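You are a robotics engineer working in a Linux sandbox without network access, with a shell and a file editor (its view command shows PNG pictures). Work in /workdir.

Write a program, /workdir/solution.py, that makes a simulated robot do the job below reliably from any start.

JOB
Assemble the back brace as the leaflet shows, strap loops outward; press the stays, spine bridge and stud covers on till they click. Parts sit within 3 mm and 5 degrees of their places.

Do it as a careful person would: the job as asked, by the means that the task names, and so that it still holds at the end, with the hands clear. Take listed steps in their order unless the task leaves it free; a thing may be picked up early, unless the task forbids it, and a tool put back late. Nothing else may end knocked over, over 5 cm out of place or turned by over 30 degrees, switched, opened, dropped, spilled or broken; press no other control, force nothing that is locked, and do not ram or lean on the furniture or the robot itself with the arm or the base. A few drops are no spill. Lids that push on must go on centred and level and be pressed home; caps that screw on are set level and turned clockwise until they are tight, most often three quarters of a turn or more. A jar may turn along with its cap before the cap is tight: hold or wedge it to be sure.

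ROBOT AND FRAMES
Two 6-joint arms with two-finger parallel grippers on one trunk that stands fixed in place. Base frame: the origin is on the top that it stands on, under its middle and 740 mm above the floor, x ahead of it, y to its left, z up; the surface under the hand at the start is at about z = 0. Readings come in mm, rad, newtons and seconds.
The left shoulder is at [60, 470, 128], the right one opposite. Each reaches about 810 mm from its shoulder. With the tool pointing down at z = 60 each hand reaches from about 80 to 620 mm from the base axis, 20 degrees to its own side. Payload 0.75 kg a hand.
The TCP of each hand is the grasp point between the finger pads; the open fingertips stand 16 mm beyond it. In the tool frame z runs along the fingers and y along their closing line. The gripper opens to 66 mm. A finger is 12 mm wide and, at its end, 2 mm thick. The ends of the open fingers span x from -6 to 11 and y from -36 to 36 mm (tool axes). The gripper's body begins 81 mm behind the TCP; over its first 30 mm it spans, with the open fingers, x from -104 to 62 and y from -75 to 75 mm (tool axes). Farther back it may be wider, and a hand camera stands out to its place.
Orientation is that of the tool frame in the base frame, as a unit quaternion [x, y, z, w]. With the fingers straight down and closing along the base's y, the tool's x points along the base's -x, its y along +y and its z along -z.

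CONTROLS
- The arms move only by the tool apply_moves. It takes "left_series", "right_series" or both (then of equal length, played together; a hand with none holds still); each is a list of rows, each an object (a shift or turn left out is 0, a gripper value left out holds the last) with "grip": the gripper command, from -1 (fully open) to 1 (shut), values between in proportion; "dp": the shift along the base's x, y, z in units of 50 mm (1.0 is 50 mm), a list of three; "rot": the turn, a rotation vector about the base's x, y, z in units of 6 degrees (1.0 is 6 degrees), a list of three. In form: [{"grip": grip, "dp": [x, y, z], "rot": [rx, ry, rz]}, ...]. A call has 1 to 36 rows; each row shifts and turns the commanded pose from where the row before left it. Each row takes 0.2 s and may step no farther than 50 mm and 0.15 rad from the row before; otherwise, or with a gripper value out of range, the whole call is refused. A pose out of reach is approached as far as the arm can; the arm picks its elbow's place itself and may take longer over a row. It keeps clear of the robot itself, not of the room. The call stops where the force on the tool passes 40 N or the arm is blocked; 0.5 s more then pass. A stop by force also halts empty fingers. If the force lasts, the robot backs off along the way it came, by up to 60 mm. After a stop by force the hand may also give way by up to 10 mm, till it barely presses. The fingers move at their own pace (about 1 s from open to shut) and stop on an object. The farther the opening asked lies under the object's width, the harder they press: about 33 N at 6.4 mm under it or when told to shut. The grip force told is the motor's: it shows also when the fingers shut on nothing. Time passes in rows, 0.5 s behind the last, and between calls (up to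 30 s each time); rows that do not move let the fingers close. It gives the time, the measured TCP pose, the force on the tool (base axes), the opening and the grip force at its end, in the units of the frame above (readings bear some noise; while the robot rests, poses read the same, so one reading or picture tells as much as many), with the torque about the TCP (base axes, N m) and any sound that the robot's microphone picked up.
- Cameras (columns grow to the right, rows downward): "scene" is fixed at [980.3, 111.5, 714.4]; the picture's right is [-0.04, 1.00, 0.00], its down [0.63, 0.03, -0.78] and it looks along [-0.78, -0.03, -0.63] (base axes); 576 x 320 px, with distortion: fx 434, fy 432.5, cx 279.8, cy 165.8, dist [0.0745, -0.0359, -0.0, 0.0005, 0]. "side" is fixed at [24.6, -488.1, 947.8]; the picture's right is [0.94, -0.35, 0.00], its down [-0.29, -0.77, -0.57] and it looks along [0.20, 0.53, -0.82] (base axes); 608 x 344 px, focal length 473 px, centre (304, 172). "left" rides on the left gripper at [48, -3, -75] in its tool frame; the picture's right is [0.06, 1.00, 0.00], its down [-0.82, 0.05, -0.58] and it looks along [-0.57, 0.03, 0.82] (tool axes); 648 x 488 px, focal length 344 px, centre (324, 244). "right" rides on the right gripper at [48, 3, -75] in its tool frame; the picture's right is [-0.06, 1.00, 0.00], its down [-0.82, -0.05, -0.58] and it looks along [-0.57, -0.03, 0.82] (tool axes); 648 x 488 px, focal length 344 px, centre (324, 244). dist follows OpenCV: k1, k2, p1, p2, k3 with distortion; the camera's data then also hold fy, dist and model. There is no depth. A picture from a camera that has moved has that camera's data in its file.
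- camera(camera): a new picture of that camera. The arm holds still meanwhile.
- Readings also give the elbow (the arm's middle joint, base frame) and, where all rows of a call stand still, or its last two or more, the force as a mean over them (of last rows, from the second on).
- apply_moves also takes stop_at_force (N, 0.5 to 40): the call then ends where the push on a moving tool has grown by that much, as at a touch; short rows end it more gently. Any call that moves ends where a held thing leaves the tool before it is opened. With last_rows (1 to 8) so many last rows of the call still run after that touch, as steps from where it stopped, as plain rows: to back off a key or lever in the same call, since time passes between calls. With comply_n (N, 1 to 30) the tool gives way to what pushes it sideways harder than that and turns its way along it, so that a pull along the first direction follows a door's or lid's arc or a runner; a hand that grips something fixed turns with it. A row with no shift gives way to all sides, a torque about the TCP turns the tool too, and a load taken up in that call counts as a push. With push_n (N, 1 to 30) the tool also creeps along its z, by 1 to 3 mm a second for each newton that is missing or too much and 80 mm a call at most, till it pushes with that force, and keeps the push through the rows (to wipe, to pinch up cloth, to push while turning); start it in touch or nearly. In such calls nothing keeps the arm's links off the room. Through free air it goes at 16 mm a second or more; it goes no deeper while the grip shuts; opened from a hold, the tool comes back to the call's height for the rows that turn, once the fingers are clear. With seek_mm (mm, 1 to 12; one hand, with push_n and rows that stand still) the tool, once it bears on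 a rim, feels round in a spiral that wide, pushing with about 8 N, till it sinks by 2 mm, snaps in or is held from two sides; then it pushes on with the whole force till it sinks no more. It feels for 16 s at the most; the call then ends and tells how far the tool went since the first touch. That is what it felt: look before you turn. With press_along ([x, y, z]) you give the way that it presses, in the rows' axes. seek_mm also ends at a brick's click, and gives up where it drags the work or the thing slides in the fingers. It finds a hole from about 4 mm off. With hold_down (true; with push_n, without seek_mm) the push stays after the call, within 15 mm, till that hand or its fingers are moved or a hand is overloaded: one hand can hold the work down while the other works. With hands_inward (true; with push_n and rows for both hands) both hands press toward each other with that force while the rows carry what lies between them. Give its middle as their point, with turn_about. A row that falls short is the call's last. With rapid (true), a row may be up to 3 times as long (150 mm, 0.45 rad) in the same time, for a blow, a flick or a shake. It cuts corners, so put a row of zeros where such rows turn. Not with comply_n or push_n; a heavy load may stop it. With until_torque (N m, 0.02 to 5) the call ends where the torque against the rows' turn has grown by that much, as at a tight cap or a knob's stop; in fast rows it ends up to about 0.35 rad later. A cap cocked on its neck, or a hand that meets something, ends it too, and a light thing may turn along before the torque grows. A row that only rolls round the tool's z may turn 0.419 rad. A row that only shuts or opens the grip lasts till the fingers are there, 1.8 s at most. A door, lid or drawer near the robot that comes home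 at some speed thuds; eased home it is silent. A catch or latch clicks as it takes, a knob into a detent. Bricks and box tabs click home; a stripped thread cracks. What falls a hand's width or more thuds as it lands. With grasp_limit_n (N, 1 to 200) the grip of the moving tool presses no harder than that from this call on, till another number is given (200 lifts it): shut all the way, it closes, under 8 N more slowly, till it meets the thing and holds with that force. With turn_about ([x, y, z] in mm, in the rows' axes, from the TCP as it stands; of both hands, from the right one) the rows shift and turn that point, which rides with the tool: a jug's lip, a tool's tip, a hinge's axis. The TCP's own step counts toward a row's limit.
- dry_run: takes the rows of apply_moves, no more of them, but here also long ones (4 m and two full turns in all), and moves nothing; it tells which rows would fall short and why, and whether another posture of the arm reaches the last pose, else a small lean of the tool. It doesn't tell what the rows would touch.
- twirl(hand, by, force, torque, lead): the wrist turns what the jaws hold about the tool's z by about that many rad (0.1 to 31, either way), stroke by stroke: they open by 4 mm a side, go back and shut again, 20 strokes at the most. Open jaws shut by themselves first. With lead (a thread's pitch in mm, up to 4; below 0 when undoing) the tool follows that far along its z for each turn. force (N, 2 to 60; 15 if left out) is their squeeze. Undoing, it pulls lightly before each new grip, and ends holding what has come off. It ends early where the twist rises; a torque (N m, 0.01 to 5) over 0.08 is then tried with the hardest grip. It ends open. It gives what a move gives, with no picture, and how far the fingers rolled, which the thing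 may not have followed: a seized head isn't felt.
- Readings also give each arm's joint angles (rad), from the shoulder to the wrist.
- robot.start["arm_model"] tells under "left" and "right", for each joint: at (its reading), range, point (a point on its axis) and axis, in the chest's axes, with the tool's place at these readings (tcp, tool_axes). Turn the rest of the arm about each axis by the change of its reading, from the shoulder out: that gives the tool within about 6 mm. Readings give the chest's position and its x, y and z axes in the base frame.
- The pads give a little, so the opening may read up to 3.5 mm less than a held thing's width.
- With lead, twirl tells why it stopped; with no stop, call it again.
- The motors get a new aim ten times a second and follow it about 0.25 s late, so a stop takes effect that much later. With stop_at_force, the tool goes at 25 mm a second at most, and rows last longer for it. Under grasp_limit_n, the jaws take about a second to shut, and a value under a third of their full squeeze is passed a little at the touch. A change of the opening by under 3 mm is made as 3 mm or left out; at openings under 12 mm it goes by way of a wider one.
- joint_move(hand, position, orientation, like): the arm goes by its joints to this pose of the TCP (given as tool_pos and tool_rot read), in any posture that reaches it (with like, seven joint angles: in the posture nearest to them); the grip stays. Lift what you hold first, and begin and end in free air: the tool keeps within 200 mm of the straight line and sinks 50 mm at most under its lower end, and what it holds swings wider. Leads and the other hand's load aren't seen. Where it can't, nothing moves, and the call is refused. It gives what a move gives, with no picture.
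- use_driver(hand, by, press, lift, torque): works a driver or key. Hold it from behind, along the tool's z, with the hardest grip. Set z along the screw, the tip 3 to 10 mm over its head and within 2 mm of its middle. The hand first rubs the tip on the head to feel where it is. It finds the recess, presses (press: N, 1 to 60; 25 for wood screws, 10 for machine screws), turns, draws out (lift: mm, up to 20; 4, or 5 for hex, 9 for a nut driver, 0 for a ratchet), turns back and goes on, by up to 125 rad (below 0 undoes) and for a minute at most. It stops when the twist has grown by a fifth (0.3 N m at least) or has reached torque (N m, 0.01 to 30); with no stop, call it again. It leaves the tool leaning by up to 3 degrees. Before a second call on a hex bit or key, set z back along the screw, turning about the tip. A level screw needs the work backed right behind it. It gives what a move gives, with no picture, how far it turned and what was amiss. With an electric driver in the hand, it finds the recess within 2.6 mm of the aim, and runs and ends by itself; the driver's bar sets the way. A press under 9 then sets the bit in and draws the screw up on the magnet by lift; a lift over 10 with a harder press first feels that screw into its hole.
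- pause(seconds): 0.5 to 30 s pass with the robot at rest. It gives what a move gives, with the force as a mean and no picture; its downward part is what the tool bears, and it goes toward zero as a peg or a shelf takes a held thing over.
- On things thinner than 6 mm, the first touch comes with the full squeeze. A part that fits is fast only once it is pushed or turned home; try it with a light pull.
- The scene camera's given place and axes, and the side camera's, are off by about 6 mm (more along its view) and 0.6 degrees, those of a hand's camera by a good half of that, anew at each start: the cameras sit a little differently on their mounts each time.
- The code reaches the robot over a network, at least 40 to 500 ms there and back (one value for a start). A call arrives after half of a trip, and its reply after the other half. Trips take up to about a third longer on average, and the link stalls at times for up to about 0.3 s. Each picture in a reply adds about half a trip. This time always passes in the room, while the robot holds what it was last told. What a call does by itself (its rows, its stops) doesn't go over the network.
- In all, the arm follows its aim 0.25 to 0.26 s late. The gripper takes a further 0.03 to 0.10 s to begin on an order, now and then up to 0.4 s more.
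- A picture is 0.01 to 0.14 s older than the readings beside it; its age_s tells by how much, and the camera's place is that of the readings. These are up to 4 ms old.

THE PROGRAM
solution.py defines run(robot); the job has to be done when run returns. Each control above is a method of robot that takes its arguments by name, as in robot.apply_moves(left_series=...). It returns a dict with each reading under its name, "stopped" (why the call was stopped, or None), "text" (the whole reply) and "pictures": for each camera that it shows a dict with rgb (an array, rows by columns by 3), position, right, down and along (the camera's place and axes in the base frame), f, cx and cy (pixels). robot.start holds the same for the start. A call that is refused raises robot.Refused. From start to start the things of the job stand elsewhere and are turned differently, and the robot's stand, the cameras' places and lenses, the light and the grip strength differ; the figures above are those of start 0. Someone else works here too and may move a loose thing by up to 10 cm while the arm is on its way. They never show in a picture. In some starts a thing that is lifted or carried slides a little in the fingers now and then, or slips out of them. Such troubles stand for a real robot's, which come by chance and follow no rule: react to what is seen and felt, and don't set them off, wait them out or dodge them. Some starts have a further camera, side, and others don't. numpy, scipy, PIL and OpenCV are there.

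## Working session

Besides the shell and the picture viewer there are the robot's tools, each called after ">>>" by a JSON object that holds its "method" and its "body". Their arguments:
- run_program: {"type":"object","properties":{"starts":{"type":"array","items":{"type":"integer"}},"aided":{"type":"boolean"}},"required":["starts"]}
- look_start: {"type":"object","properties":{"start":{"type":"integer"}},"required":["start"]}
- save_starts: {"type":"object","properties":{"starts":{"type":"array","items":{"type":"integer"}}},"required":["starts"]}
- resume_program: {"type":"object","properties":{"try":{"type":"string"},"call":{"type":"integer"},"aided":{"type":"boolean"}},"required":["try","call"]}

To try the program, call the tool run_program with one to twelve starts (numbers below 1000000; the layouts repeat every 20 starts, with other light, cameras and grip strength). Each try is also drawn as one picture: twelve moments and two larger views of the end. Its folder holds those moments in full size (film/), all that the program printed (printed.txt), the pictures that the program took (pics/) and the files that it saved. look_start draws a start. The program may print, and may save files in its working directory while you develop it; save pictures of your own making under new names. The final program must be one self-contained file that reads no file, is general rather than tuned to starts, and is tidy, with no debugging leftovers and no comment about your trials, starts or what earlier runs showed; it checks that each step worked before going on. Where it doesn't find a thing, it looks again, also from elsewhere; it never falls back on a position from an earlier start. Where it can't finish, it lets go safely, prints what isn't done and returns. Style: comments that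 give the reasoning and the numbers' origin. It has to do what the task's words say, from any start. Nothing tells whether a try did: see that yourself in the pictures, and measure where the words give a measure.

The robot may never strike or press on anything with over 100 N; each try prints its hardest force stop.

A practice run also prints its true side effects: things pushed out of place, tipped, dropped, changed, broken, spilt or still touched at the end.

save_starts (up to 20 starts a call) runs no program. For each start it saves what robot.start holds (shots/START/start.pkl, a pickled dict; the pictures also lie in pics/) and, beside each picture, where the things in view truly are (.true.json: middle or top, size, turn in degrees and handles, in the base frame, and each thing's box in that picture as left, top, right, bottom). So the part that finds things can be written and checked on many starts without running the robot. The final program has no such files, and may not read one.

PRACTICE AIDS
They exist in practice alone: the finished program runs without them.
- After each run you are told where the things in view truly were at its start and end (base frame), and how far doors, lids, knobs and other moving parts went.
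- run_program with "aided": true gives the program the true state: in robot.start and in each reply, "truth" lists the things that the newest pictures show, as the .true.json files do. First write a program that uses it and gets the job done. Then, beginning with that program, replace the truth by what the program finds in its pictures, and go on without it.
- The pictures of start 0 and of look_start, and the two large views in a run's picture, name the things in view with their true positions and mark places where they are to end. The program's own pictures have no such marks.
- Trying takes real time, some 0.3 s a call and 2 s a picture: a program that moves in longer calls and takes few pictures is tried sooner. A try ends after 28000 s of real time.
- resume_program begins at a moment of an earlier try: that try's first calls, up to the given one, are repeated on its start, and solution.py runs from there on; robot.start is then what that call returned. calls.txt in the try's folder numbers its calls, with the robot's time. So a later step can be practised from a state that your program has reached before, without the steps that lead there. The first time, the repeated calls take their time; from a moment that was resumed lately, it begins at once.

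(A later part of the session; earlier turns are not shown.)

View /tmp/m.png

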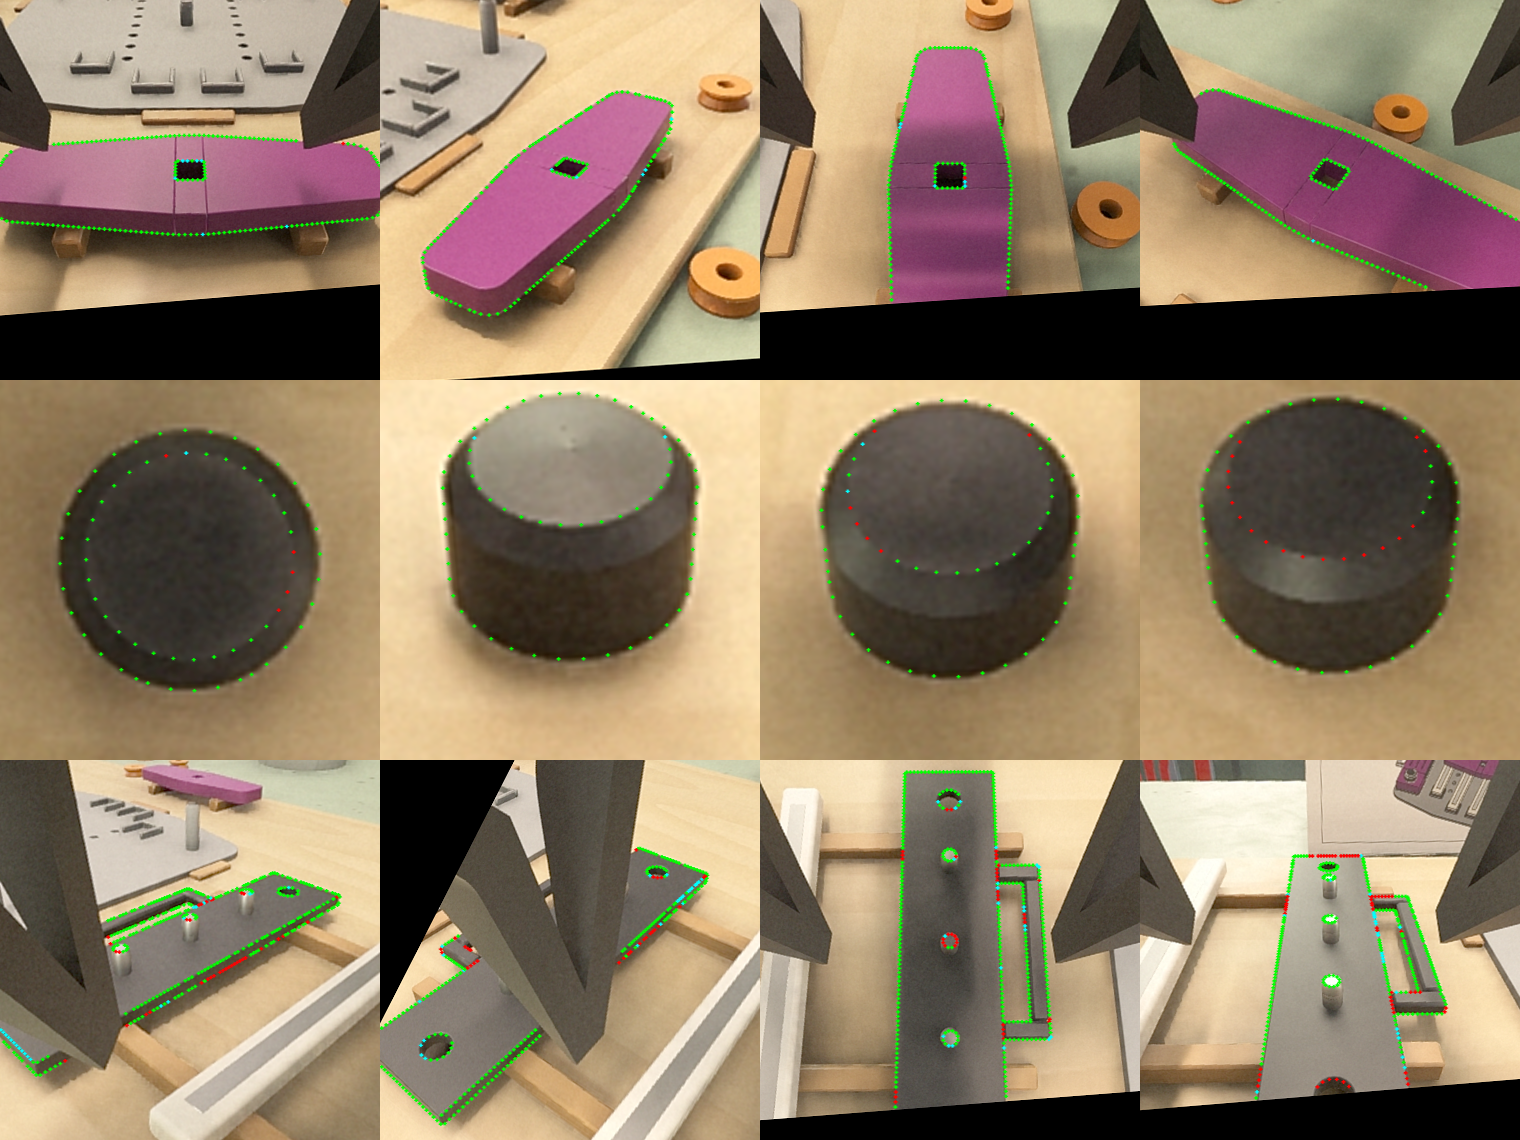

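```bash
cd /workdir && wc -l src/*.py dev/*.py && cat src/a_math.py src/b_shape.py src/c_parts.py
```

```text
    79 src/a_math.py
   105 src/b_shape.py
   149 src/c_parts.py
   193 src/d_view.py
    38 src/e_fingers.py
   316 src/f_arm.py
   108 src/g_room.py
   185 src/h_find.py
    97 src/i_plan.py
   254 src/j_job.py
    40 dev/ba.py
    40 dev/ba2.py
    49 dev/ba3.py
    15 dev/close.py
    28 dev/cloud.py
    53 dev/core.py
    20 dev/exp.py
    54 dev/exp_survey.py
    59 dev/fitfinger.py
    34 dev/geo.py
    28 dev/harness.py
    40 dev/kfit.py
    29 dev/kin.py
    47 dev/models.py
    19 dev/plot.py
    35 dev/pnp0.py
    56 dev/rec.py
    11 dev/replay.py
    16 dev/tfind.py
    13 dev/tpanel.py
    35 dev/tplan.py
    13 dev/truth.py
  2258 total
import itertools

import cv2
import numpy as np
from scipy.optimize import linprog
from scipy.spatial import ConvexHull
from scipy.spatial.transform import Rotation

# ----------------------------------------------------------------------------------------------
# Poses.  Lengths are in mm and angles in rad; a pose is a 4 x 4 matrix.
# ----------------------------------------------------------------------------------------------

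X, Y, Z = np.eye(3)
DEG = np.pi / 180


def unit(v):
    v = np.asarray(v, float)
    return v / np.maximum(np.linalg.norm(v, axis=-1, keepdims=True), 1e-12)


def wrap(angle, period=2 * np.pi):
    return (angle + period / 2) % period - period / 2


def rot(vector):
    return cv2.Rodrigues(np.asarray(vector, float))[0]


def rotvec(matrix):
    return Rotation.from_matrix(matrix).as_rotvec()


def pose(position=(0, 0, 0), axes=None):
    T = np.eye(4)
    T[:3, 3] = position
    if axes is not None:
        T[:3, :3] = axes
    return T


def level(x, y, z, yaw=0.0):
    return pose((x, y, z), rot(Z * yaw))


def inv(T):
    return pose(-T[:3, :3].T @ T[:3, 3], T[:3, :3].T)


def apply(T, points):
    return np.asarray(points, float) @ T[:3, :3].T + T[:3, 3]


def nudged(T, step):
    """T shifted by step[:3] and turned about its own origin by step[3:], in the outer axes."""
    return pose(T[:3, 3] + step[:3], rot(step[3:]) @ T[:3, :3])


def gap(T, start):
    """The step for which nudged(start, step) is T."""
    return np.r_[T[:3, 3] - start[:3, 3], rotvec(T[:3, :3] @ start[:3, :3].T)]


def raised(T, height):
    return pose(T[:3, 3] + Z * height, T[:3, :3])


def yaw_of(T):
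    return np.arctan2(T[1, 0], T[0, 0])


def tilt_of(T):
    return np.arccos(np.clip(T[2, 2], -1, 1))


def spread(*sigmas):
    """Covariance of a step from three standard deviations in mm and three in degrees."""
    return np.diag((np.array(sigmas, float) * [1, 1, 1, DEG, DEG, DEG]) ** 2)


# ----------------------------------------------------------------------------------------------
# Shapes: edges to match against pictures, and convex solids that hide what lies behind them.
# ----------------------------------------------------------------------------------------------

# An edge is sought where a mix of red, green and blue falls from its inside to its outside.
# EITHER stands for a change of brightness in either direction.
BRIGHT, DARK, PURPLE, ORANGE, WHITE, GREY, EITHER = range(7)
MIXES = np.array([[0.33, 0.34, 0.33], [-0.33, -0.34, -0.33], [0.35, -1.0, 0.55],
                  [1.0, -0.6, -0.5], [0.0, 0.2, 0.8], [-0.9, 0.0, 0.9], [0.33, 0.34, 0.33]], np.float32)
EDGE_PITCH = 1.5  # mm between the points taken along an edge


def circle(radius, x=0.0, y=0.0, corners=24):
    angles = np.arange(corners) * 2 * np.pi / corners
    radius = radius / np.cos(np.pi / corners)  # puts the middles of the sides on the circle
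    return np.c_[x + radius * np.cos(angles), y + radius * np.sin(angles)]


def rectangle(x0, x1, y0, y1):
    return np.array([[x0, y0], [x1, y0], [x1, y1], [x0, y1]], float)


def rounded(corners, radii, steps=4):
    """A convex outline with its corners rounded."""
    corners = np.asarray(corners, float)
    points = []
    for i, radius in enumerate(radii):
        a, b = unit(corners[i - 1] - corners[i]), unit(corners[(i + 1) % len(radii)] - corners[i])
        if not radius:
            points.append(corners[i])
            continue
        centre = corners[i] + unit(a + b) * radius / np.sin(np.arccos(a @ b) / 2)
        first = np.arctan2(a[0], -a[1])
        for angle in first + np.linspace(0, np.pi - np.arccos(a @ b), steps + 1):
            points.append(centre + radius * np.array([np.cos(angle), np.sin(angle)]))
    return np.array(points)


class Shape:
    """Outlines run anticlockwise seen from above; z = 0 is the underside."""

    def __init__(self):
        self.rows = []
        self.solids = []
        self.corners = []

    def edge(self, a, b, face, other, outward, mix, crease=-1):
        """An edge between two faces.  It shows as part of the contour where just one of them faces
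        the camera, and where both do only if a mix for such a crease is given."""
        count = max(1, int(np.linalg.norm(b - a) / EDGE_PITCH + 0.37))
        share = (np.arange(count) + 0.5)[:, None] / count
        rest = np.r_[unit(b - a), face, other, outward, mix, crease]
        self.rows.append(np.c_[a + share * (b - a), np.tile(rest, (count, 1))])

    def solid(self, points):
        planes = ConvexHull(points).equations
        self.solids.append(planes[np.unique(planes.round(3), axis=0, return_index=True)[1]])
        self.corners.append(np.asarray(points, float))

    def loft(self, rings, mix, crease=-1, hides=True, upright=True):
        """A solid through rings of (height, outline), from the bottom up."""
        rings = [np.c_[outline, np.full(len(outline), z)] for z, outline in rings]
        if hides:
            self.solid(np.vstack(rings))
        if mix is None:
            return
        count = len(rings[0])
        along = np.roll(rings[0], -1, 0) - rings[0]
        outward = unit(np.cross(along, Z))
        sides = [unit(np.cross(along, high - low)) for low, high in zip(rings, rings[1:])]
        faces = [np.tile(-Z, (count, 1))] + sides + [np.tile(Z, (count, 1))]
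        for k, ring in enumerate(rings):
            for i in range(count):
                self.edge(ring[i], ring[(i + 1) % count], faces[k + 1][i], faces[k][i], outward[i],
                          mix, crease if k == len(sides) else -1)
                if upright and k < len(sides):
                    self.edge(ring[i], rings[k + 1][i], sides[k][i - 1], sides[k][i],
                              unit(outward[i - 1] + outward[i]), mix)

    def prism(self, outline, low, high, mix, **options):
        self.loft([(low, outline), (high, outline)], mix, **options)

    def rim(self, outline, z, mix, crease=None, hole=False):
        """The border of an upper face, or of a hole in one."""
        ring = np.c_[outline, np.full(len(outline), z)]
        for a, b in zip(ring, np.roll(ring, -1, 0)):
            outward = unit(np.cross(b - a, Z)) * (-1 if hole else 1)
            self.edge(a, b, Z, outward, outward, mix, mix if crease is None else crease)

    def finish(self):
        """Drops the edges along which one solid merely joins another."""
        rows = np.vstack(self.rows)
        keep = np.ones(len(rows), bool)
        for planes in self.solids:
            here = (rows[:, :3] @ planes[:, :3].T + planes[:, 3]).max(1)
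            beyond = ((rows[:, :3] + 0.3 * rows[:, 12:15]) @ planes[:, :3].T + planes[:, 3]).max(1)
            on_side = (np.abs(rows[:, :3] @ planes[:, :3].T + planes[:, 3])
                       + 9 * (np.abs(planes[:, 2]) > 0.9)).min(1) < 0.05
            keep &= ~((beyond < 0.01) & (on_side | (here < -0.05)))
        rows = rows[keep]
        self.point, self.along, self.face, self.other, self.outward = np.split(rows[:, :15], 5, 1)
        self.mix, self.crease = rows[:, 15:].astype(int).T
        return self


# ----------------------------------------------------------------------------------------------
# The kit.  Sizes were measured in close pictures of the hand cameras.  The world frame has its
# origin on the table under the panel's post, with x along the spine toward the panel's longer end.
# ----------------------------------------------------------------------------------------------

BOARD_TOP, RAIL_TOP, PANEL_TOP = 9.0, 17.0, 12.5
BOARD = rectangle(-195, 125, -392, 392)
STUD_X, STUD_Y, STUD_HEIGHT = 60.0, 90.0, 25.0
POST_HEIGHT, POCKET_HEIGHT = 16.0, 4.0
PIN_X, PIN_TOP = 31.0, 14.0
VENTS = np.array([[16.0 * i, y] for y in (-32, 32) for i in range(-3, 4)])
POCKETS = {168: 16.0, 128: 48.0}  # a stay's length, and how far off the spine it belongs


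def mirrored(half, radii):
    return rounded(half + [(x, -y) for x, y in half[::-1]], radii + radii[::-1])


PANEL_OUTLINE = mirrored([(-98, -39.5), (-82, -112), (78, -112), (112.4, -33.7)], [30, 16, 16, 30])


def panel_shape():
    shape = Shape()
    shape.rim(PANEL_OUTLINE, PANEL_TOP, GREY, crease=BRIGHT)
    for x, y in VENTS:
        shape.rim(circle(2.83, x, y, 12), PANEL_TOP, WHITE, hole=True)
    for x, y in itertools.product((-STUD_X, STUD_X), (-STUD_Y, STUD_Y)):
        shape.prism(circle(3.5, x, y, 12), PANEL_TOP, PANEL_TOP + STUD_HEIGHT, None)
    shape.prism(rectangle(-3.5, 3.5, -3.5, 3.5), PANEL_TOP, PANEL_TOP + POST_HEIGHT, None)
    return shape.finish()


def jig_shape():
    """What else a finger could land on: the board, its rails and stops, the panel and its pockets."""
    shape = Shape()
    shape.prism(BOARD, 0, BOARD_TOP, None)
    shape.prism(PANEL_OUTLINE, 0, PANEL_TOP, None)
    for side in (-1, 1):
        for x in (25 - 45, 25 + 45) if side > 0 else (25 - 58, 25 + 58):
            shape.prism(rectangle(x - 4, x + 4, side * 146, side * 380), 0, RAIL_TOP, None)
        shape.prism(rectangle(-175, -135, side * 34, side * 42), 0, RAIL_TOP, None)
        shape.prism(rectangle(7 + side * 105, 7 + side * 114, -25, 25), 0, PANEL_TOP + 1, None)
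        for x in (-50, 45):
            shape.prism(rectangle(x - 13, x + 13, side * 112, side * 121), 0, PANEL_TOP + 1, None)
        for (length, y), end in itertools.product(POCKETS.items(), (-1, 1)):
            shape.prism(rectangle(end * (length / 2 - 14), end * (length / 2 + 3), side * y - 10, side * y + 10),
                        0, PANEL_TOP + POCKET_HEIGHT, None)
    return shape


def stay_shape(length):
    shape = Shape()
    inner, outer = (rectangle(-length / 2 + i, length / 2 - i, -7 + i, 7 - i) for i in (0.9, 0))
    shape.loft([(0, inner), (0.9, outer), (7.1, outer), (8, inner)], WHITE)
    return shape.finish()


def bridge_shape():
    shape = Shape()
    shape.prism(mirrored([(-57.7, -11.75), (-4.2, -17.75), (4.2, -17.75), (57.7, -11.75)], [6, 0, 0, 6]), 0, 9, PURPLE)
    shape.rim(rectangle(-4.33, 4.33, -4.33, 4.33), 9, BRIGHT, hole=True)
    return shape.finish()


def carrier_shape():
    """The strap loop is on the +y side."""
    shape = Shape()
    shape.prism(rectangle(-72.8, 72.8, -17.8, 17.8), 0, 4.2, DARK, crease=BRIGHT)
    shape.prism(rectangle(-26, 26, 28, 34), 0.8, 3.5, DARK)
    for end in (-1, 1):
        shape.rim(circle(4.5, end * STUD_X, 0, 16), 4.2, EITHER, crease=BRIGHT, hole=True)
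        shape.prism(rectangle(*sorted((end * 26, end * 32)), 17.8, 34), 0.8, 3.5, DARK)
    for x in (-PIN_X, 0, PIN_X):
        shape.prism(circle(2.5, x, 0, 12), 4.2, PIN_TOP - 0.3, None)
        shape.rim(circle(2.33, x, 0, 12), PIN_TOP - 0.2, BRIGHT)
    return shape.finish()


def pulley_shape():
    shape = Shape()
    shape.prism(circle(10, corners=32), 0, 8, ORANGE, crease=BRIGHT, upright=False)
    shape.rim(circle(3.25, corners=16), 8, BRIGHT, hole=True)
    return shape.finish()


def cover_shape():
    shape = Shape()
    shape.prism(rectangle(-47, 47, -18, 18), 11, 14, PURPLE)
    for end in (-1, 1):
        shape.prism(rectangle(*sorted((end * 47, end * 73)), -18, 18), 0, 14, PURPLE)
        shape.rim(circle(4.4, end * STUD_X, 0, 16), 14, BRIGHT, hole=True)
    return shape.finish()


def cap_shape():
    shape = Shape()
    shape.loft([(z, circle(radius, corners=32)) for z, radius in ((0, 9), (9, 9), (11.5, 7.2))], DARK, crease=BRIGHT)
    return shape.finish()


class Kind:
    """size: length, width and height of the plain body.  tint: its colour.  turns: how often it
    looks the same in a full turn (0 if round).  grips: where the fingers may take it, as x, y and
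    the width there.  depths: how far above its underside the fingertips may be, the best first.
    entry: how far above its place it first meets pocket, post, stud or pin."""

    def __init__(self, name, shape, size, tint, turns, grips, depths, entry, clicks):
        self.name, self.shape, self.size, self.tint, self.turns = name, shape, size, tint, turns
        self.grips, self.depths, self.entry, self.clicks = grips, depths, entry, clicks

    def alike(self, T):
        """The poses in which it looks as it does at T."""
        count = self.turns or 24
        return [T @ level(0, 0, 0, 2 * np.pi * i / count) for i in range(count)]


def grips_along(offsets, width):
    return [(x, 0, width) for offset in offsets for x in {offset, -offset}]


PANEL, JIG = panel_shape(), jig_shape()
LONG_STAY = Kind("long stay", stay_shape(168), (168, 14, 8), WHITE, 2, grips_along((0, 22, 36), 14), (2.0,), POCKET_HEIGHT, True)
SHORT_STAY = Kind("short stay", stay_shape(128), (128, 14, 8), WHITE, 2, grips_along((0, 15, 30), 14), (2.0,), POCKET_HEIGHT, True)
BRIDGE = Kind("spine bridge", bridge_shape(), (115, 31, 9), PURPLE, 2, [(0, 0, 35.5)], (2.0,), POST_HEIGHT - 8, True)
CARRIER = Kind("pulley carrier", carrier_shape(), (146, 36, 4), DARK, 1, grips_along((42, 50), 36), (-1.5, 0.8), STUD_HEIGHT, False)
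PULLEY = Kind("pulley", pulley_shape(), (20, 20, 8), ORANGE, 0, [(0, 0, 20)], (1.2, 3.5), PIN_TOP - 4, False)
COVER = Kind("pulley cover", cover_shape(), (146, 36, 14), PURPLE, 2, grips_along((0, 25, 53), 36), (5.0, 8.5), STUD_HEIGHT - 4, False)
CAP = Kind("stud cover", cap_shape(), (18, 18, 12), DARK, 0, [(0, 0, 18)], (3.0,), STUD_HEIGHT - 18, True)

# The leaflet's steps in their order.  Each part lies on the one before: stays are 8 mm thick,
# carriers 4 mm and pulley covers 14 mm.  A carrier's loop points away from the spine.
SIDES = (1, -1)
STEPS = ([(LONG_STAY, level(0, side * POCKETS[168], PANEL_TOP)) for side in SIDES]
         + [(SHORT_STAY, level(0, side * POCKETS[128], PANEL_TOP)) for side in SIDES]
         + [(BRIDGE, level(0, 0, PANEL_TOP + 8, np.pi / 2))]
         + [(CARRIER, level(0, side * STUD_Y, PANEL_TOP, (1 - side) * np.pi / 2)) for side in SIDES]
         + [(PULLEY, level(x, side * STUD_Y, PANEL_TOP + 4)) for side in SIDES for x in (PIN_X, 0, -PIN_X)]
         + [(COVER, level(0, side * STUD_Y, PANEL_TOP + 4)) for side in SIDES]
         + [(CAP, level(x, side * STUD_Y, PANEL_TOP + 18)) for side in SIDES for x in (STUD_X, -STUD_X)])


class Part:
    def __init__(self, kind, T):
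        self.kind, self.pose = kind, T

    @property
    def body(self):
        return self.kind.shape, self.pose
```

```bash
cd /workdir && cat src/d_view.py src/e_fingers.py; cat /tmp/t.py
```

```text
# ----------------------------------------------------------------------------------------------
# Pictures: projecting shapes, and fitting their poses to the edges that are seen.
# ----------------------------------------------------------------------------------------------

class View:
    """A picture of a hand camera with the camera's pose."""

    def __init__(self, picture, camera):
        self.rgb = picture["rgb"]
        self.smooth = cv2.GaussianBlur(self.rgb.astype(np.float32), (0, 0), 0.7)
        self.size = np.array(self.rgb.shape[1::-1])
        self.f = picture["f"]
        self.centre = np.array([picture["cx"], picture["cy"]]) - 0.5  # pixel centres are whole numbers
        self.camera = camera
        self.free = np.ones(self.rgb.shape[:2], bool)  # where the hand itself hides nothing

    def project(self, points, camera=None):
        local = apply(inv(self.camera if camera is None else camera), points)
        return local[..., :2] / np.maximum(local[..., 2:], 1.0) * self.f + self.centre

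    def rays(self, pixels):
        flat = (np.asarray(pixels, float) - self.centre) / self.f
        return np.concatenate([flat, np.ones_like(flat[..., :1])], -1) @ self.camera[:3, :3].T

    def on_plane(self, pixels, z):
        rays = self.rays(pixels)
        return self.camera[:3, 3] + rays * (z - self.camera[2, 3]) / np.minimum(rays[..., 2:], -1e-3)

    def shows(self, pixels, margin=3):
        inside = ((pixels > margin) & (pixels < self.size - 1 - margin)).all(-1)
        at = np.clip(np.rint(pixels), 0, self.size - 1).astype(int)
        return inside & self.free[at[..., 1], at[..., 0]]

    def colours(self, pixels):
        pixels = np.asarray(pixels, np.float32)
        flat = pixels.reshape(-1, pixels.shape[-2], 2)
        values = cv2.remap(self.smooth, flat, None, cv2.INTER_LINEAR, borderMode=cv2.BORDER_REPLICATE)
        return values.reshape(pixels.shape[:-1] + (3,))


def hidden(points, eye, shape, T, margin=0.0):
    """Which points lie behind the shape at pose T, taken wider by the margin."""
    points, eye = apply(inv(T), points), apply(inv(T), eye)
    result = np.zeros(len(points), bool)
    for planes in shape.solids:
        offset = planes[:, 3] - margin * np.hypot(planes[:, 0], planes[:, 1])
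        first = planes[:, :3] @ eye + offset
        rate = (points - eye) @ planes[:, :3].T
        with np.errstate(divide="ignore", invalid="ignore"):
            crossing = -first / rate
        enter = np.where(rate < 0, crossing, 0).max(1)
        leave = np.where(rate >= 0, crossing, 1).min(1)
        result |= enter < np.minimum(leave, 1)
    return result


class Edges:
    """The points on the edges of some bodies, (shape, pose) each, that a view should show."""

    def __init__(self, view, bodies, others=(), camera=None):
        camera = view.camera if camera is None else camera
        eye = camera[:3, 3]
        columns = []
        for number, (shape, T) in enumerate(bodies):
            sight = unit(apply(inv(T), eye) - shape.point)
            face, other = (sight * shape.face).sum(1), (sight * shape.other).sum(1)
            # A crease counts only where the face below it is seen broadly enough to tell the two apart.
            crease = (face > 0) & (other > np.where(shape.crease == shape.mix, 0, 0.2)) & (shape.crease >= 0)
            index = np.flatnonzero(crease | (face * other < 0))
            point = apply(T, shape.point[index])
            keep = view.shows(view.project(point, camera)) & ((point - eye) @ camera[:3, 2] > 20)
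            index, point = index[keep], point[keep]
            along, outward = shape.along[index] @ T[:3, :3].T, shape.outward[index] @ T[:3, :3].T
            probe = point + 0.4 * outward + 0.3 * T[:3, 2]
            keep = ~hidden(probe, eye, shape, T)
            for body in list(bodies[:number]) + list(bodies[number + 1:]) + list(others):
                if keep.any():
                    keep[keep] = ~hidden(probe[keep], eye, *body, margin=1.2)
            mix = np.where(crease[index], shape.crease[index], shape.mix[index])
            columns.append(np.c_[point, along, outward, mix, np.full(len(mix), number), index][keep])
        rows = np.vstack(columns)
        pixel = view.project(rows[:, :3], camera)
        tangent = view.project(rows[:, :3] + 0.1 * rows[:, 3:6], camera) - pixel
        normal = unit(tangent[:, ::-1] * [1, -1])
        aside = view.project(rows[:, :3] + 0.1 * rows[:, 6:9], camera) - pixel
        normal *= np.sign((normal * aside).sum(1))[:, None]
        # Points that crowd into the same few pixels would only repeat one another.
        cells = np.c_[np.floor(pixel / 3), np.rint(normal * 1.2), rows[:, 9]]
        keep = np.sort(np.unique(cells, axis=0, return_index=True)[1])
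        self.point, self.pixel, self.normal = rows[keep, :3], pixel[keep], normal[keep]
        self.mix, self.body, self.index = rows[keep, 9:].astype(int).T

    def __len__(self):
        return len(self.point)

    def search(self, view, reach):
        """How steeply each point's mix falls at each whole pixel within reach along its normal."""
        steps = np.arange(-reach - 1, reach + 2)
        line = self.pixel[:, None] + steps[:, None] * self.normal[:, None]
        tangent = (self.normal[:, ::-1] * [1, -1])[:, None]
        colours = sum(view.colours(line + side * tangent) for side in (-1.0, 0.0, 1.0)) / 3
        values = (colours * MIXES[self.mix][:, None]).sum(-1)
        slope = (values[:, :-2] - values[:, 2:]) / 2
        slope = np.where((self.mix == EITHER)[:, None], np.abs(slope), slope)
        self.steps = steps[1:-1]
        self.slope = np.where(view.shows(line[:, 1:-1], 0), slope, 0)
        # Peaks, placed between the pixels by a parabola.
        before, at, after = self.slope[:, :-2], self.slope[:, 1:-1], self.slope[:, 2:]
        peak = (at >= before) & (at > after) & (at > 1.5) & (before != 0) & (after != 0)
        self.peak_at = self.steps[1:-1] + 0.5 * (before - after) / np.minimum(before - 2 * at + after, -1e-6)
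        self.peak_height = np.where(peak, at, 0)

    def match(self, shift, width):
        """The likeliest peak for each point if it is expected `shift` pixels out: miss and weight."""
        miss = self.peak_at - shift[:, None]
        score = self.peak_height ** 0.7 * np.exp(-0.5 * (miss / (1.5 * width + 0.5)) ** 2)
        rows, best = np.arange(len(self)), score.argmax(1)
        height = self.peak_height[rows, best]
        miss = np.where(height > 0, miss[rows, best], 99.0)
        return miss, height ** 2 / (height ** 2 + 25) / (1 + (miss / width) ** 2) ** 2

    def rates(self, view, pivot, camera):
        """Pixels along the normals for each mm and rad of a step of the bodies about the pivot."""
        local = apply(inv(camera), self.point)
        depth = local[:, 2:]
        pull = np.c_[self.normal, -(self.normal * local[:, :2]).sum(1, keepdims=True) / depth] * view.f / depth
        pull = pull @ camera[:3, :3].T
        return np.c_[pull, np.cross(self.point - pivot, pull)]


class Fit:
    """The pose of a rigid group of bodies that suits both the views and what was known before.

    bodies are (shape, pose in the group); guess and covariance describe the group's pose."""

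    NOISE = 0.7  # px; edges are found to 0.15 px, but neighbouring points share their errors

    def __init__(self, views, bodies, guess, covariance, others=()):
        self.pose, self.covariance = guess, covariance
        self.count, self.seen, self.support, self.weakest = 0, 0, 0.0, 0.0
        self.prior = np.linalg.inv(covariance)
        step = np.zeros(6)
        for number, widths in enumerate(((4, 3, 2), (2, 1.3, 1), (1, 0.7, 0.6, 0.6))):
            placed = [(shape, self.pose @ T) for shape, T in bodies]
            sets = [(view, Edges(view, placed, others)) for view in views]
            sets = [(view, edges) for view, edges in sets if len(edges)]
            if not sets:
                return
            rates = [edges.rates(view, self.pose[:3, 3], view.camera) for view, edges in sets]
            doubt = np.sqrt(np.max([((J @ covariance) * J).sum(1).mean() for J in rates]))
            for view, edges in sets:
                edges.search(view, int(np.clip(3.5 * doubt + 4, 6, 60)) if number == 0 else 6)
            here = gap(self.pose, guess)
            step = self.scan(sets, rates, covariance) if number == 0 and doubt > 1 else np.zeros(6)
            for width in widths:
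                matches = [edges.match(J @ step, width * min(1, doubt / 2 + 0.5) if width > 1 else width)
                           for (_, edges), J in zip(sets, rates)]
                miss, weight = (np.concatenate(column) for column in zip(*matches))
                J = np.vstack(rates)
                scaled = J.T * weight / max(self.NOISE, width / 2) ** 2
                self.information = scaled @ J
                step = step + np.linalg.solve(self.information + self.prior, scaled @ miss - self.prior @ (here + step))
            self.pose = nudged(self.pose, step)
        self.covariance = np.linalg.inv(self.information + self.prior)
        self.sets, self.miss, self.weight = sets, miss, weight
        met = np.abs(miss) < 1.2
        self.count, self.seen, self.support = len(met), int(met.sum()), met.mean()
        # A bar's long sides say nothing of a shift along it, so the support is also taken for the
        # one direction in which it is least.
        self.weakest = np.linalg.eigvals(np.linalg.solve(J.T @ J + self.prior, J[met].T @ J[met] + self.prior)).real.min()

    def scan(self, sets, rates, covariance):
        """Tries steps all over the range of doubt, so that the fit starts at the right edges."""
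        J = np.vstack(rates)
        root = np.linalg.cholesky(covariance)
        _, gain, axes = np.linalg.svd(J @ root / np.sqrt(len(J)), full_matrices=False)
        basis = root @ axes.T  # one standard deviation each; they move the edges by `gain` pixels
        random = np.random.default_rng(0)
        best, radius = np.zeros((1, len(gain))), np.full(len(gain), 1.3)
        for blur in np.geomspace(max(1.2, gain[0] / 4), 1.2, 3):
            trials = np.repeat(best, 1500 // len(best), 0)
            trials = np.vstack([best, trials + random.normal(size=trials.shape) * radius])
            score = -0.004 * len(J) * (trials ** 2).sum(1)
            for (_, edges), rate in zip(sets, rates):
                near = np.exp(-0.5 * ((edges.steps[:, None, None] - edges.peak_at) / blur) ** 2)
                table = (near * edges.peak_height / (edges.peak_height + 8)).max(2)
                at = np.rint(trials @ (rate @ basis).T).astype(int) - edges.steps[0]
                score += table[np.clip(at, 0, len(table) - 1), np.arange(len(edges))].sum(1)
            best = trials[np.argsort(-score)[:10]]
            radius = np.minimum(radius * 0.7, blur / np.maximum(gain, 1e-6))
        return basis @ best[0]


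# ----------------------------------------------------------------------------------------------
# The fingers in the hand camera's picture.
# ----------------------------------------------------------------------------------------------

# A finger's contour as its camera sees it: tool x, distance outside half the opening, tool z.  It
# runs down the back of the finger, across the tip and up the pad (measured by the parallax between
# several openings; the tip is 16 mm beyond the TCP, as the robot's data say).
FINGER = np.array([[19.5, 26.2, -39.6], [8.55, 1.8, 16], [8.6, 0.05, 16], [-1.2, 0, 15.8], [-18, 4.6, -29.6]])
# The round root of the finger, which fills the sides of the picture when the jaws are nearly shut.
FINGER_ROOT = np.array([[29, 8, -49.3], [29, 60, -49.3], [10, 60, -62], [10, 8, -62]])
TIP = np.array([3.7, 0, 16])  # middle between the two fingertips, in the tool frame


def finger_points(points, opening, side):
    return (points + Y * opening / 2) * [1, side, 1]


def finger_shape(opening):
    shape = Shape()
    for side in (-1, 1):
        line = finger_points(FINGER, opening, side)
        for a, b, outward in zip(line, line[1:], (X, X, -side * Y, -side * Y)):
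            shape.edge(a, b, -Z, Z, outward, DARK)
    return shape.finish()


def free_of_fingers(view, mount, opening):
    """The pixels that the fingers leave free; mount is the camera's pose in the tool frame."""
    covered = np.zeros(view.free.shape, np.uint8)
    for side in (-1, 1):
        line = view.project(finger_points(FINGER, opening, side), mount)
        back, pad = (line[i] + 1500 * unit(line[i] - line[j]) for i, j in ((0, 1), (4, 3)))
        root = view.project(finger_points(FINGER_ROOT, opening, side), mount)
        for outline in (np.vstack([back, line, pad, [pad + [side * 2000, 0]]]), root):
            cv2.fillPoly(covered, [np.rint(outline).astype(np.int32)], 1)
    return cv2.dilate(covered, np.ones((7, 7), np.uint8)) == 0

import sys; sys.path.insert(0,'/workdir/dev')
from ba3 import *
R='019_start0'; ims=[]
def stay(p):
    s=Shape(); L=p['L']; r=p['r']; rings=[]
    for a in(-90,-60,-30,0):
        i=r*(1-np.cos(a*DEG)); rings.append((r+r*np.sin(a*DEG),rectangle(-L+i,L-i,-p['w']+i,p['w']-i)))
    rings+=[(p['h']-z,o) for z,o in rings[::-1]]
    s.loft(rings,WHITE,upright=False); s.rim(rectangle(-L+p['il'],L-p['il'],-p['iw'],p['iw']),p['ih'],BRIGHT,hole=True); return s.finish()
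for K,L in((SHORT_STAY,64),(LONG_STAY,84)):
    o,P=observations(R,K,['short','carrier']); p,P,rec=solve(stay,dict(L=L,r=1.8,w=7,h=8,il=6,iw=3,ih=8.1),['L','r','w','h','il','iw','ih'],o,P)
def bridge(p):
    s=Shape(); s.prism(mirrored([(-p['l'],-p['e']),(-p['f'],-p['w']),(p['f'],-p['w']),(p['l'],-p['e'])],[p['r'],0,0,p['r']]),p['z0'],p['h'],PURPLE); s.rim(rectangle(-p['s'],p['s'],-p['s'],p['s']),p['h'],BRIGHT,hole=True); return s.finish()
o,P=observations(R,BRIDGE,['bridge','pocket']); p,P,rec=solve(bridge,dict(l=57.7,e=11.75,f=4.2,w=17.75,r=6,h=9,s=4.33,z0=0),['l','e','w','r','h','s','z0'],o,P); ims+=show(rec[-6:-2],P[0][:3,3],60,380)
def pulley(p):
    s=Shape(); s.prism(circle(p['r0'],corners=32),0,p['t'],ORANGE,upright=False); s.prism(circle(p['r'],corners=32),p['h']-p['t'],p['h'],ORANGE,upright=False); s.rim(circle(p['hr'],corners=16),p['h'],BRIGHT,hole=True); s.prism(circle(8.5),0,7,None); return s.finish()
o,P=observations(R,PULLEY,['pulley']); p,P,rec=solve(pulley,dict(r=10,r0=10,h=8,t=1.,hr=3.5),['r','r0','h','hr','t'],o,P); ims+=show([r for r in rec if np.linalg.norm(r[1].point[0]-P[0][:3,3])<20][:4],P[0][:3,3],14,380)
def cap(p):
    s=Shape(); s.loft([(z,circle(r,corners=32)) for z,r in((0,p['r']),(p['h1'],p['r']),(p['h'],p['rt']))],DARK,crease=BRIGHT); return s.finish()
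o,P=observations(R,CAP,['cap']); p,P,rec=solve(cap,dict(r=9,h1=9,h=11.8,rt=7.2),['r','h1','h','rt'],o,P); ims+=show([r for r in rec if np.linalg.norm(r[1].point[0]-P[0][:3,3])<20][:4],P[0][:3,3],14,380)
def carrier(p):
    s=Shape(); s.prism(rectangle(-p['l'],p['l'],-p['w'],p['w']),p['z0'],p['t'],DARK,crease=BRIGHT)
    s.prism(rectangle(-p['li'],p['li'],p['y0'],p['y1']),p['lz0'],p['lz1'],DARK)
    for e in(-1,1):
        s.rim(circle(p['hr'],e*p['hx'],0,16),p['t'],EITHER,crease=BRIGHT,hole=True); s.prism(rectangle(*sorted((e*p['li'],e*p['lo'])),p['w'],p['y1']),p['lz0'],p['lz1'],DARK)
    for x in(-1,0,1): s.prism(circle(2.9,x*p['px'],0,12),p['t'],p['pt']-1,None); s.rim(circle(p['pr'],x*p['px'],0,12),p['pt'],BRIGHT)
    return s.finish()
o,P=observations(R,CARRIER,['carrier','stud','cover','short']); d=dict(l=72.8,w=17.8,z0=.2,t=4,li=26,lo=32,y0=28,y1=34,lz0=.5,lz1=3.6,hr=4.5,hx=60,px=31,pt=14,pr=2.3); p,P,rec=solve(carrier,d,list(d),o,P); ims+=show(rec[-16:-12],P[0][:3,3],70,380,.6)
def cover(p):
    s=Shape(); s.prism(rectangle(-p['b'],p['b'],-p['rw'],p['rw']),p['r0'],p['rh'],PURPLE)
    for e in(-1,1): s.prism(rectangle(*sorted((e*p['b'],e*p['l'])),-p['w'],p['w']),p['z0'],p['h'],PURPLE); s.rim(circle(p['hr'],e*p['hx'],0,16),p['h'],BRIGHT,hole=True)
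    return s.finish()
o,P=observations(R,COVER,['cover']); d=dict(b=47,rw=17.8,r0=11,rh=14,l=73,w=18,z0=0,h=14,hr=4.4,hx=60); p,P,rec=solve(cover,d,list(d),o,P)
sheet(ims,4)
```

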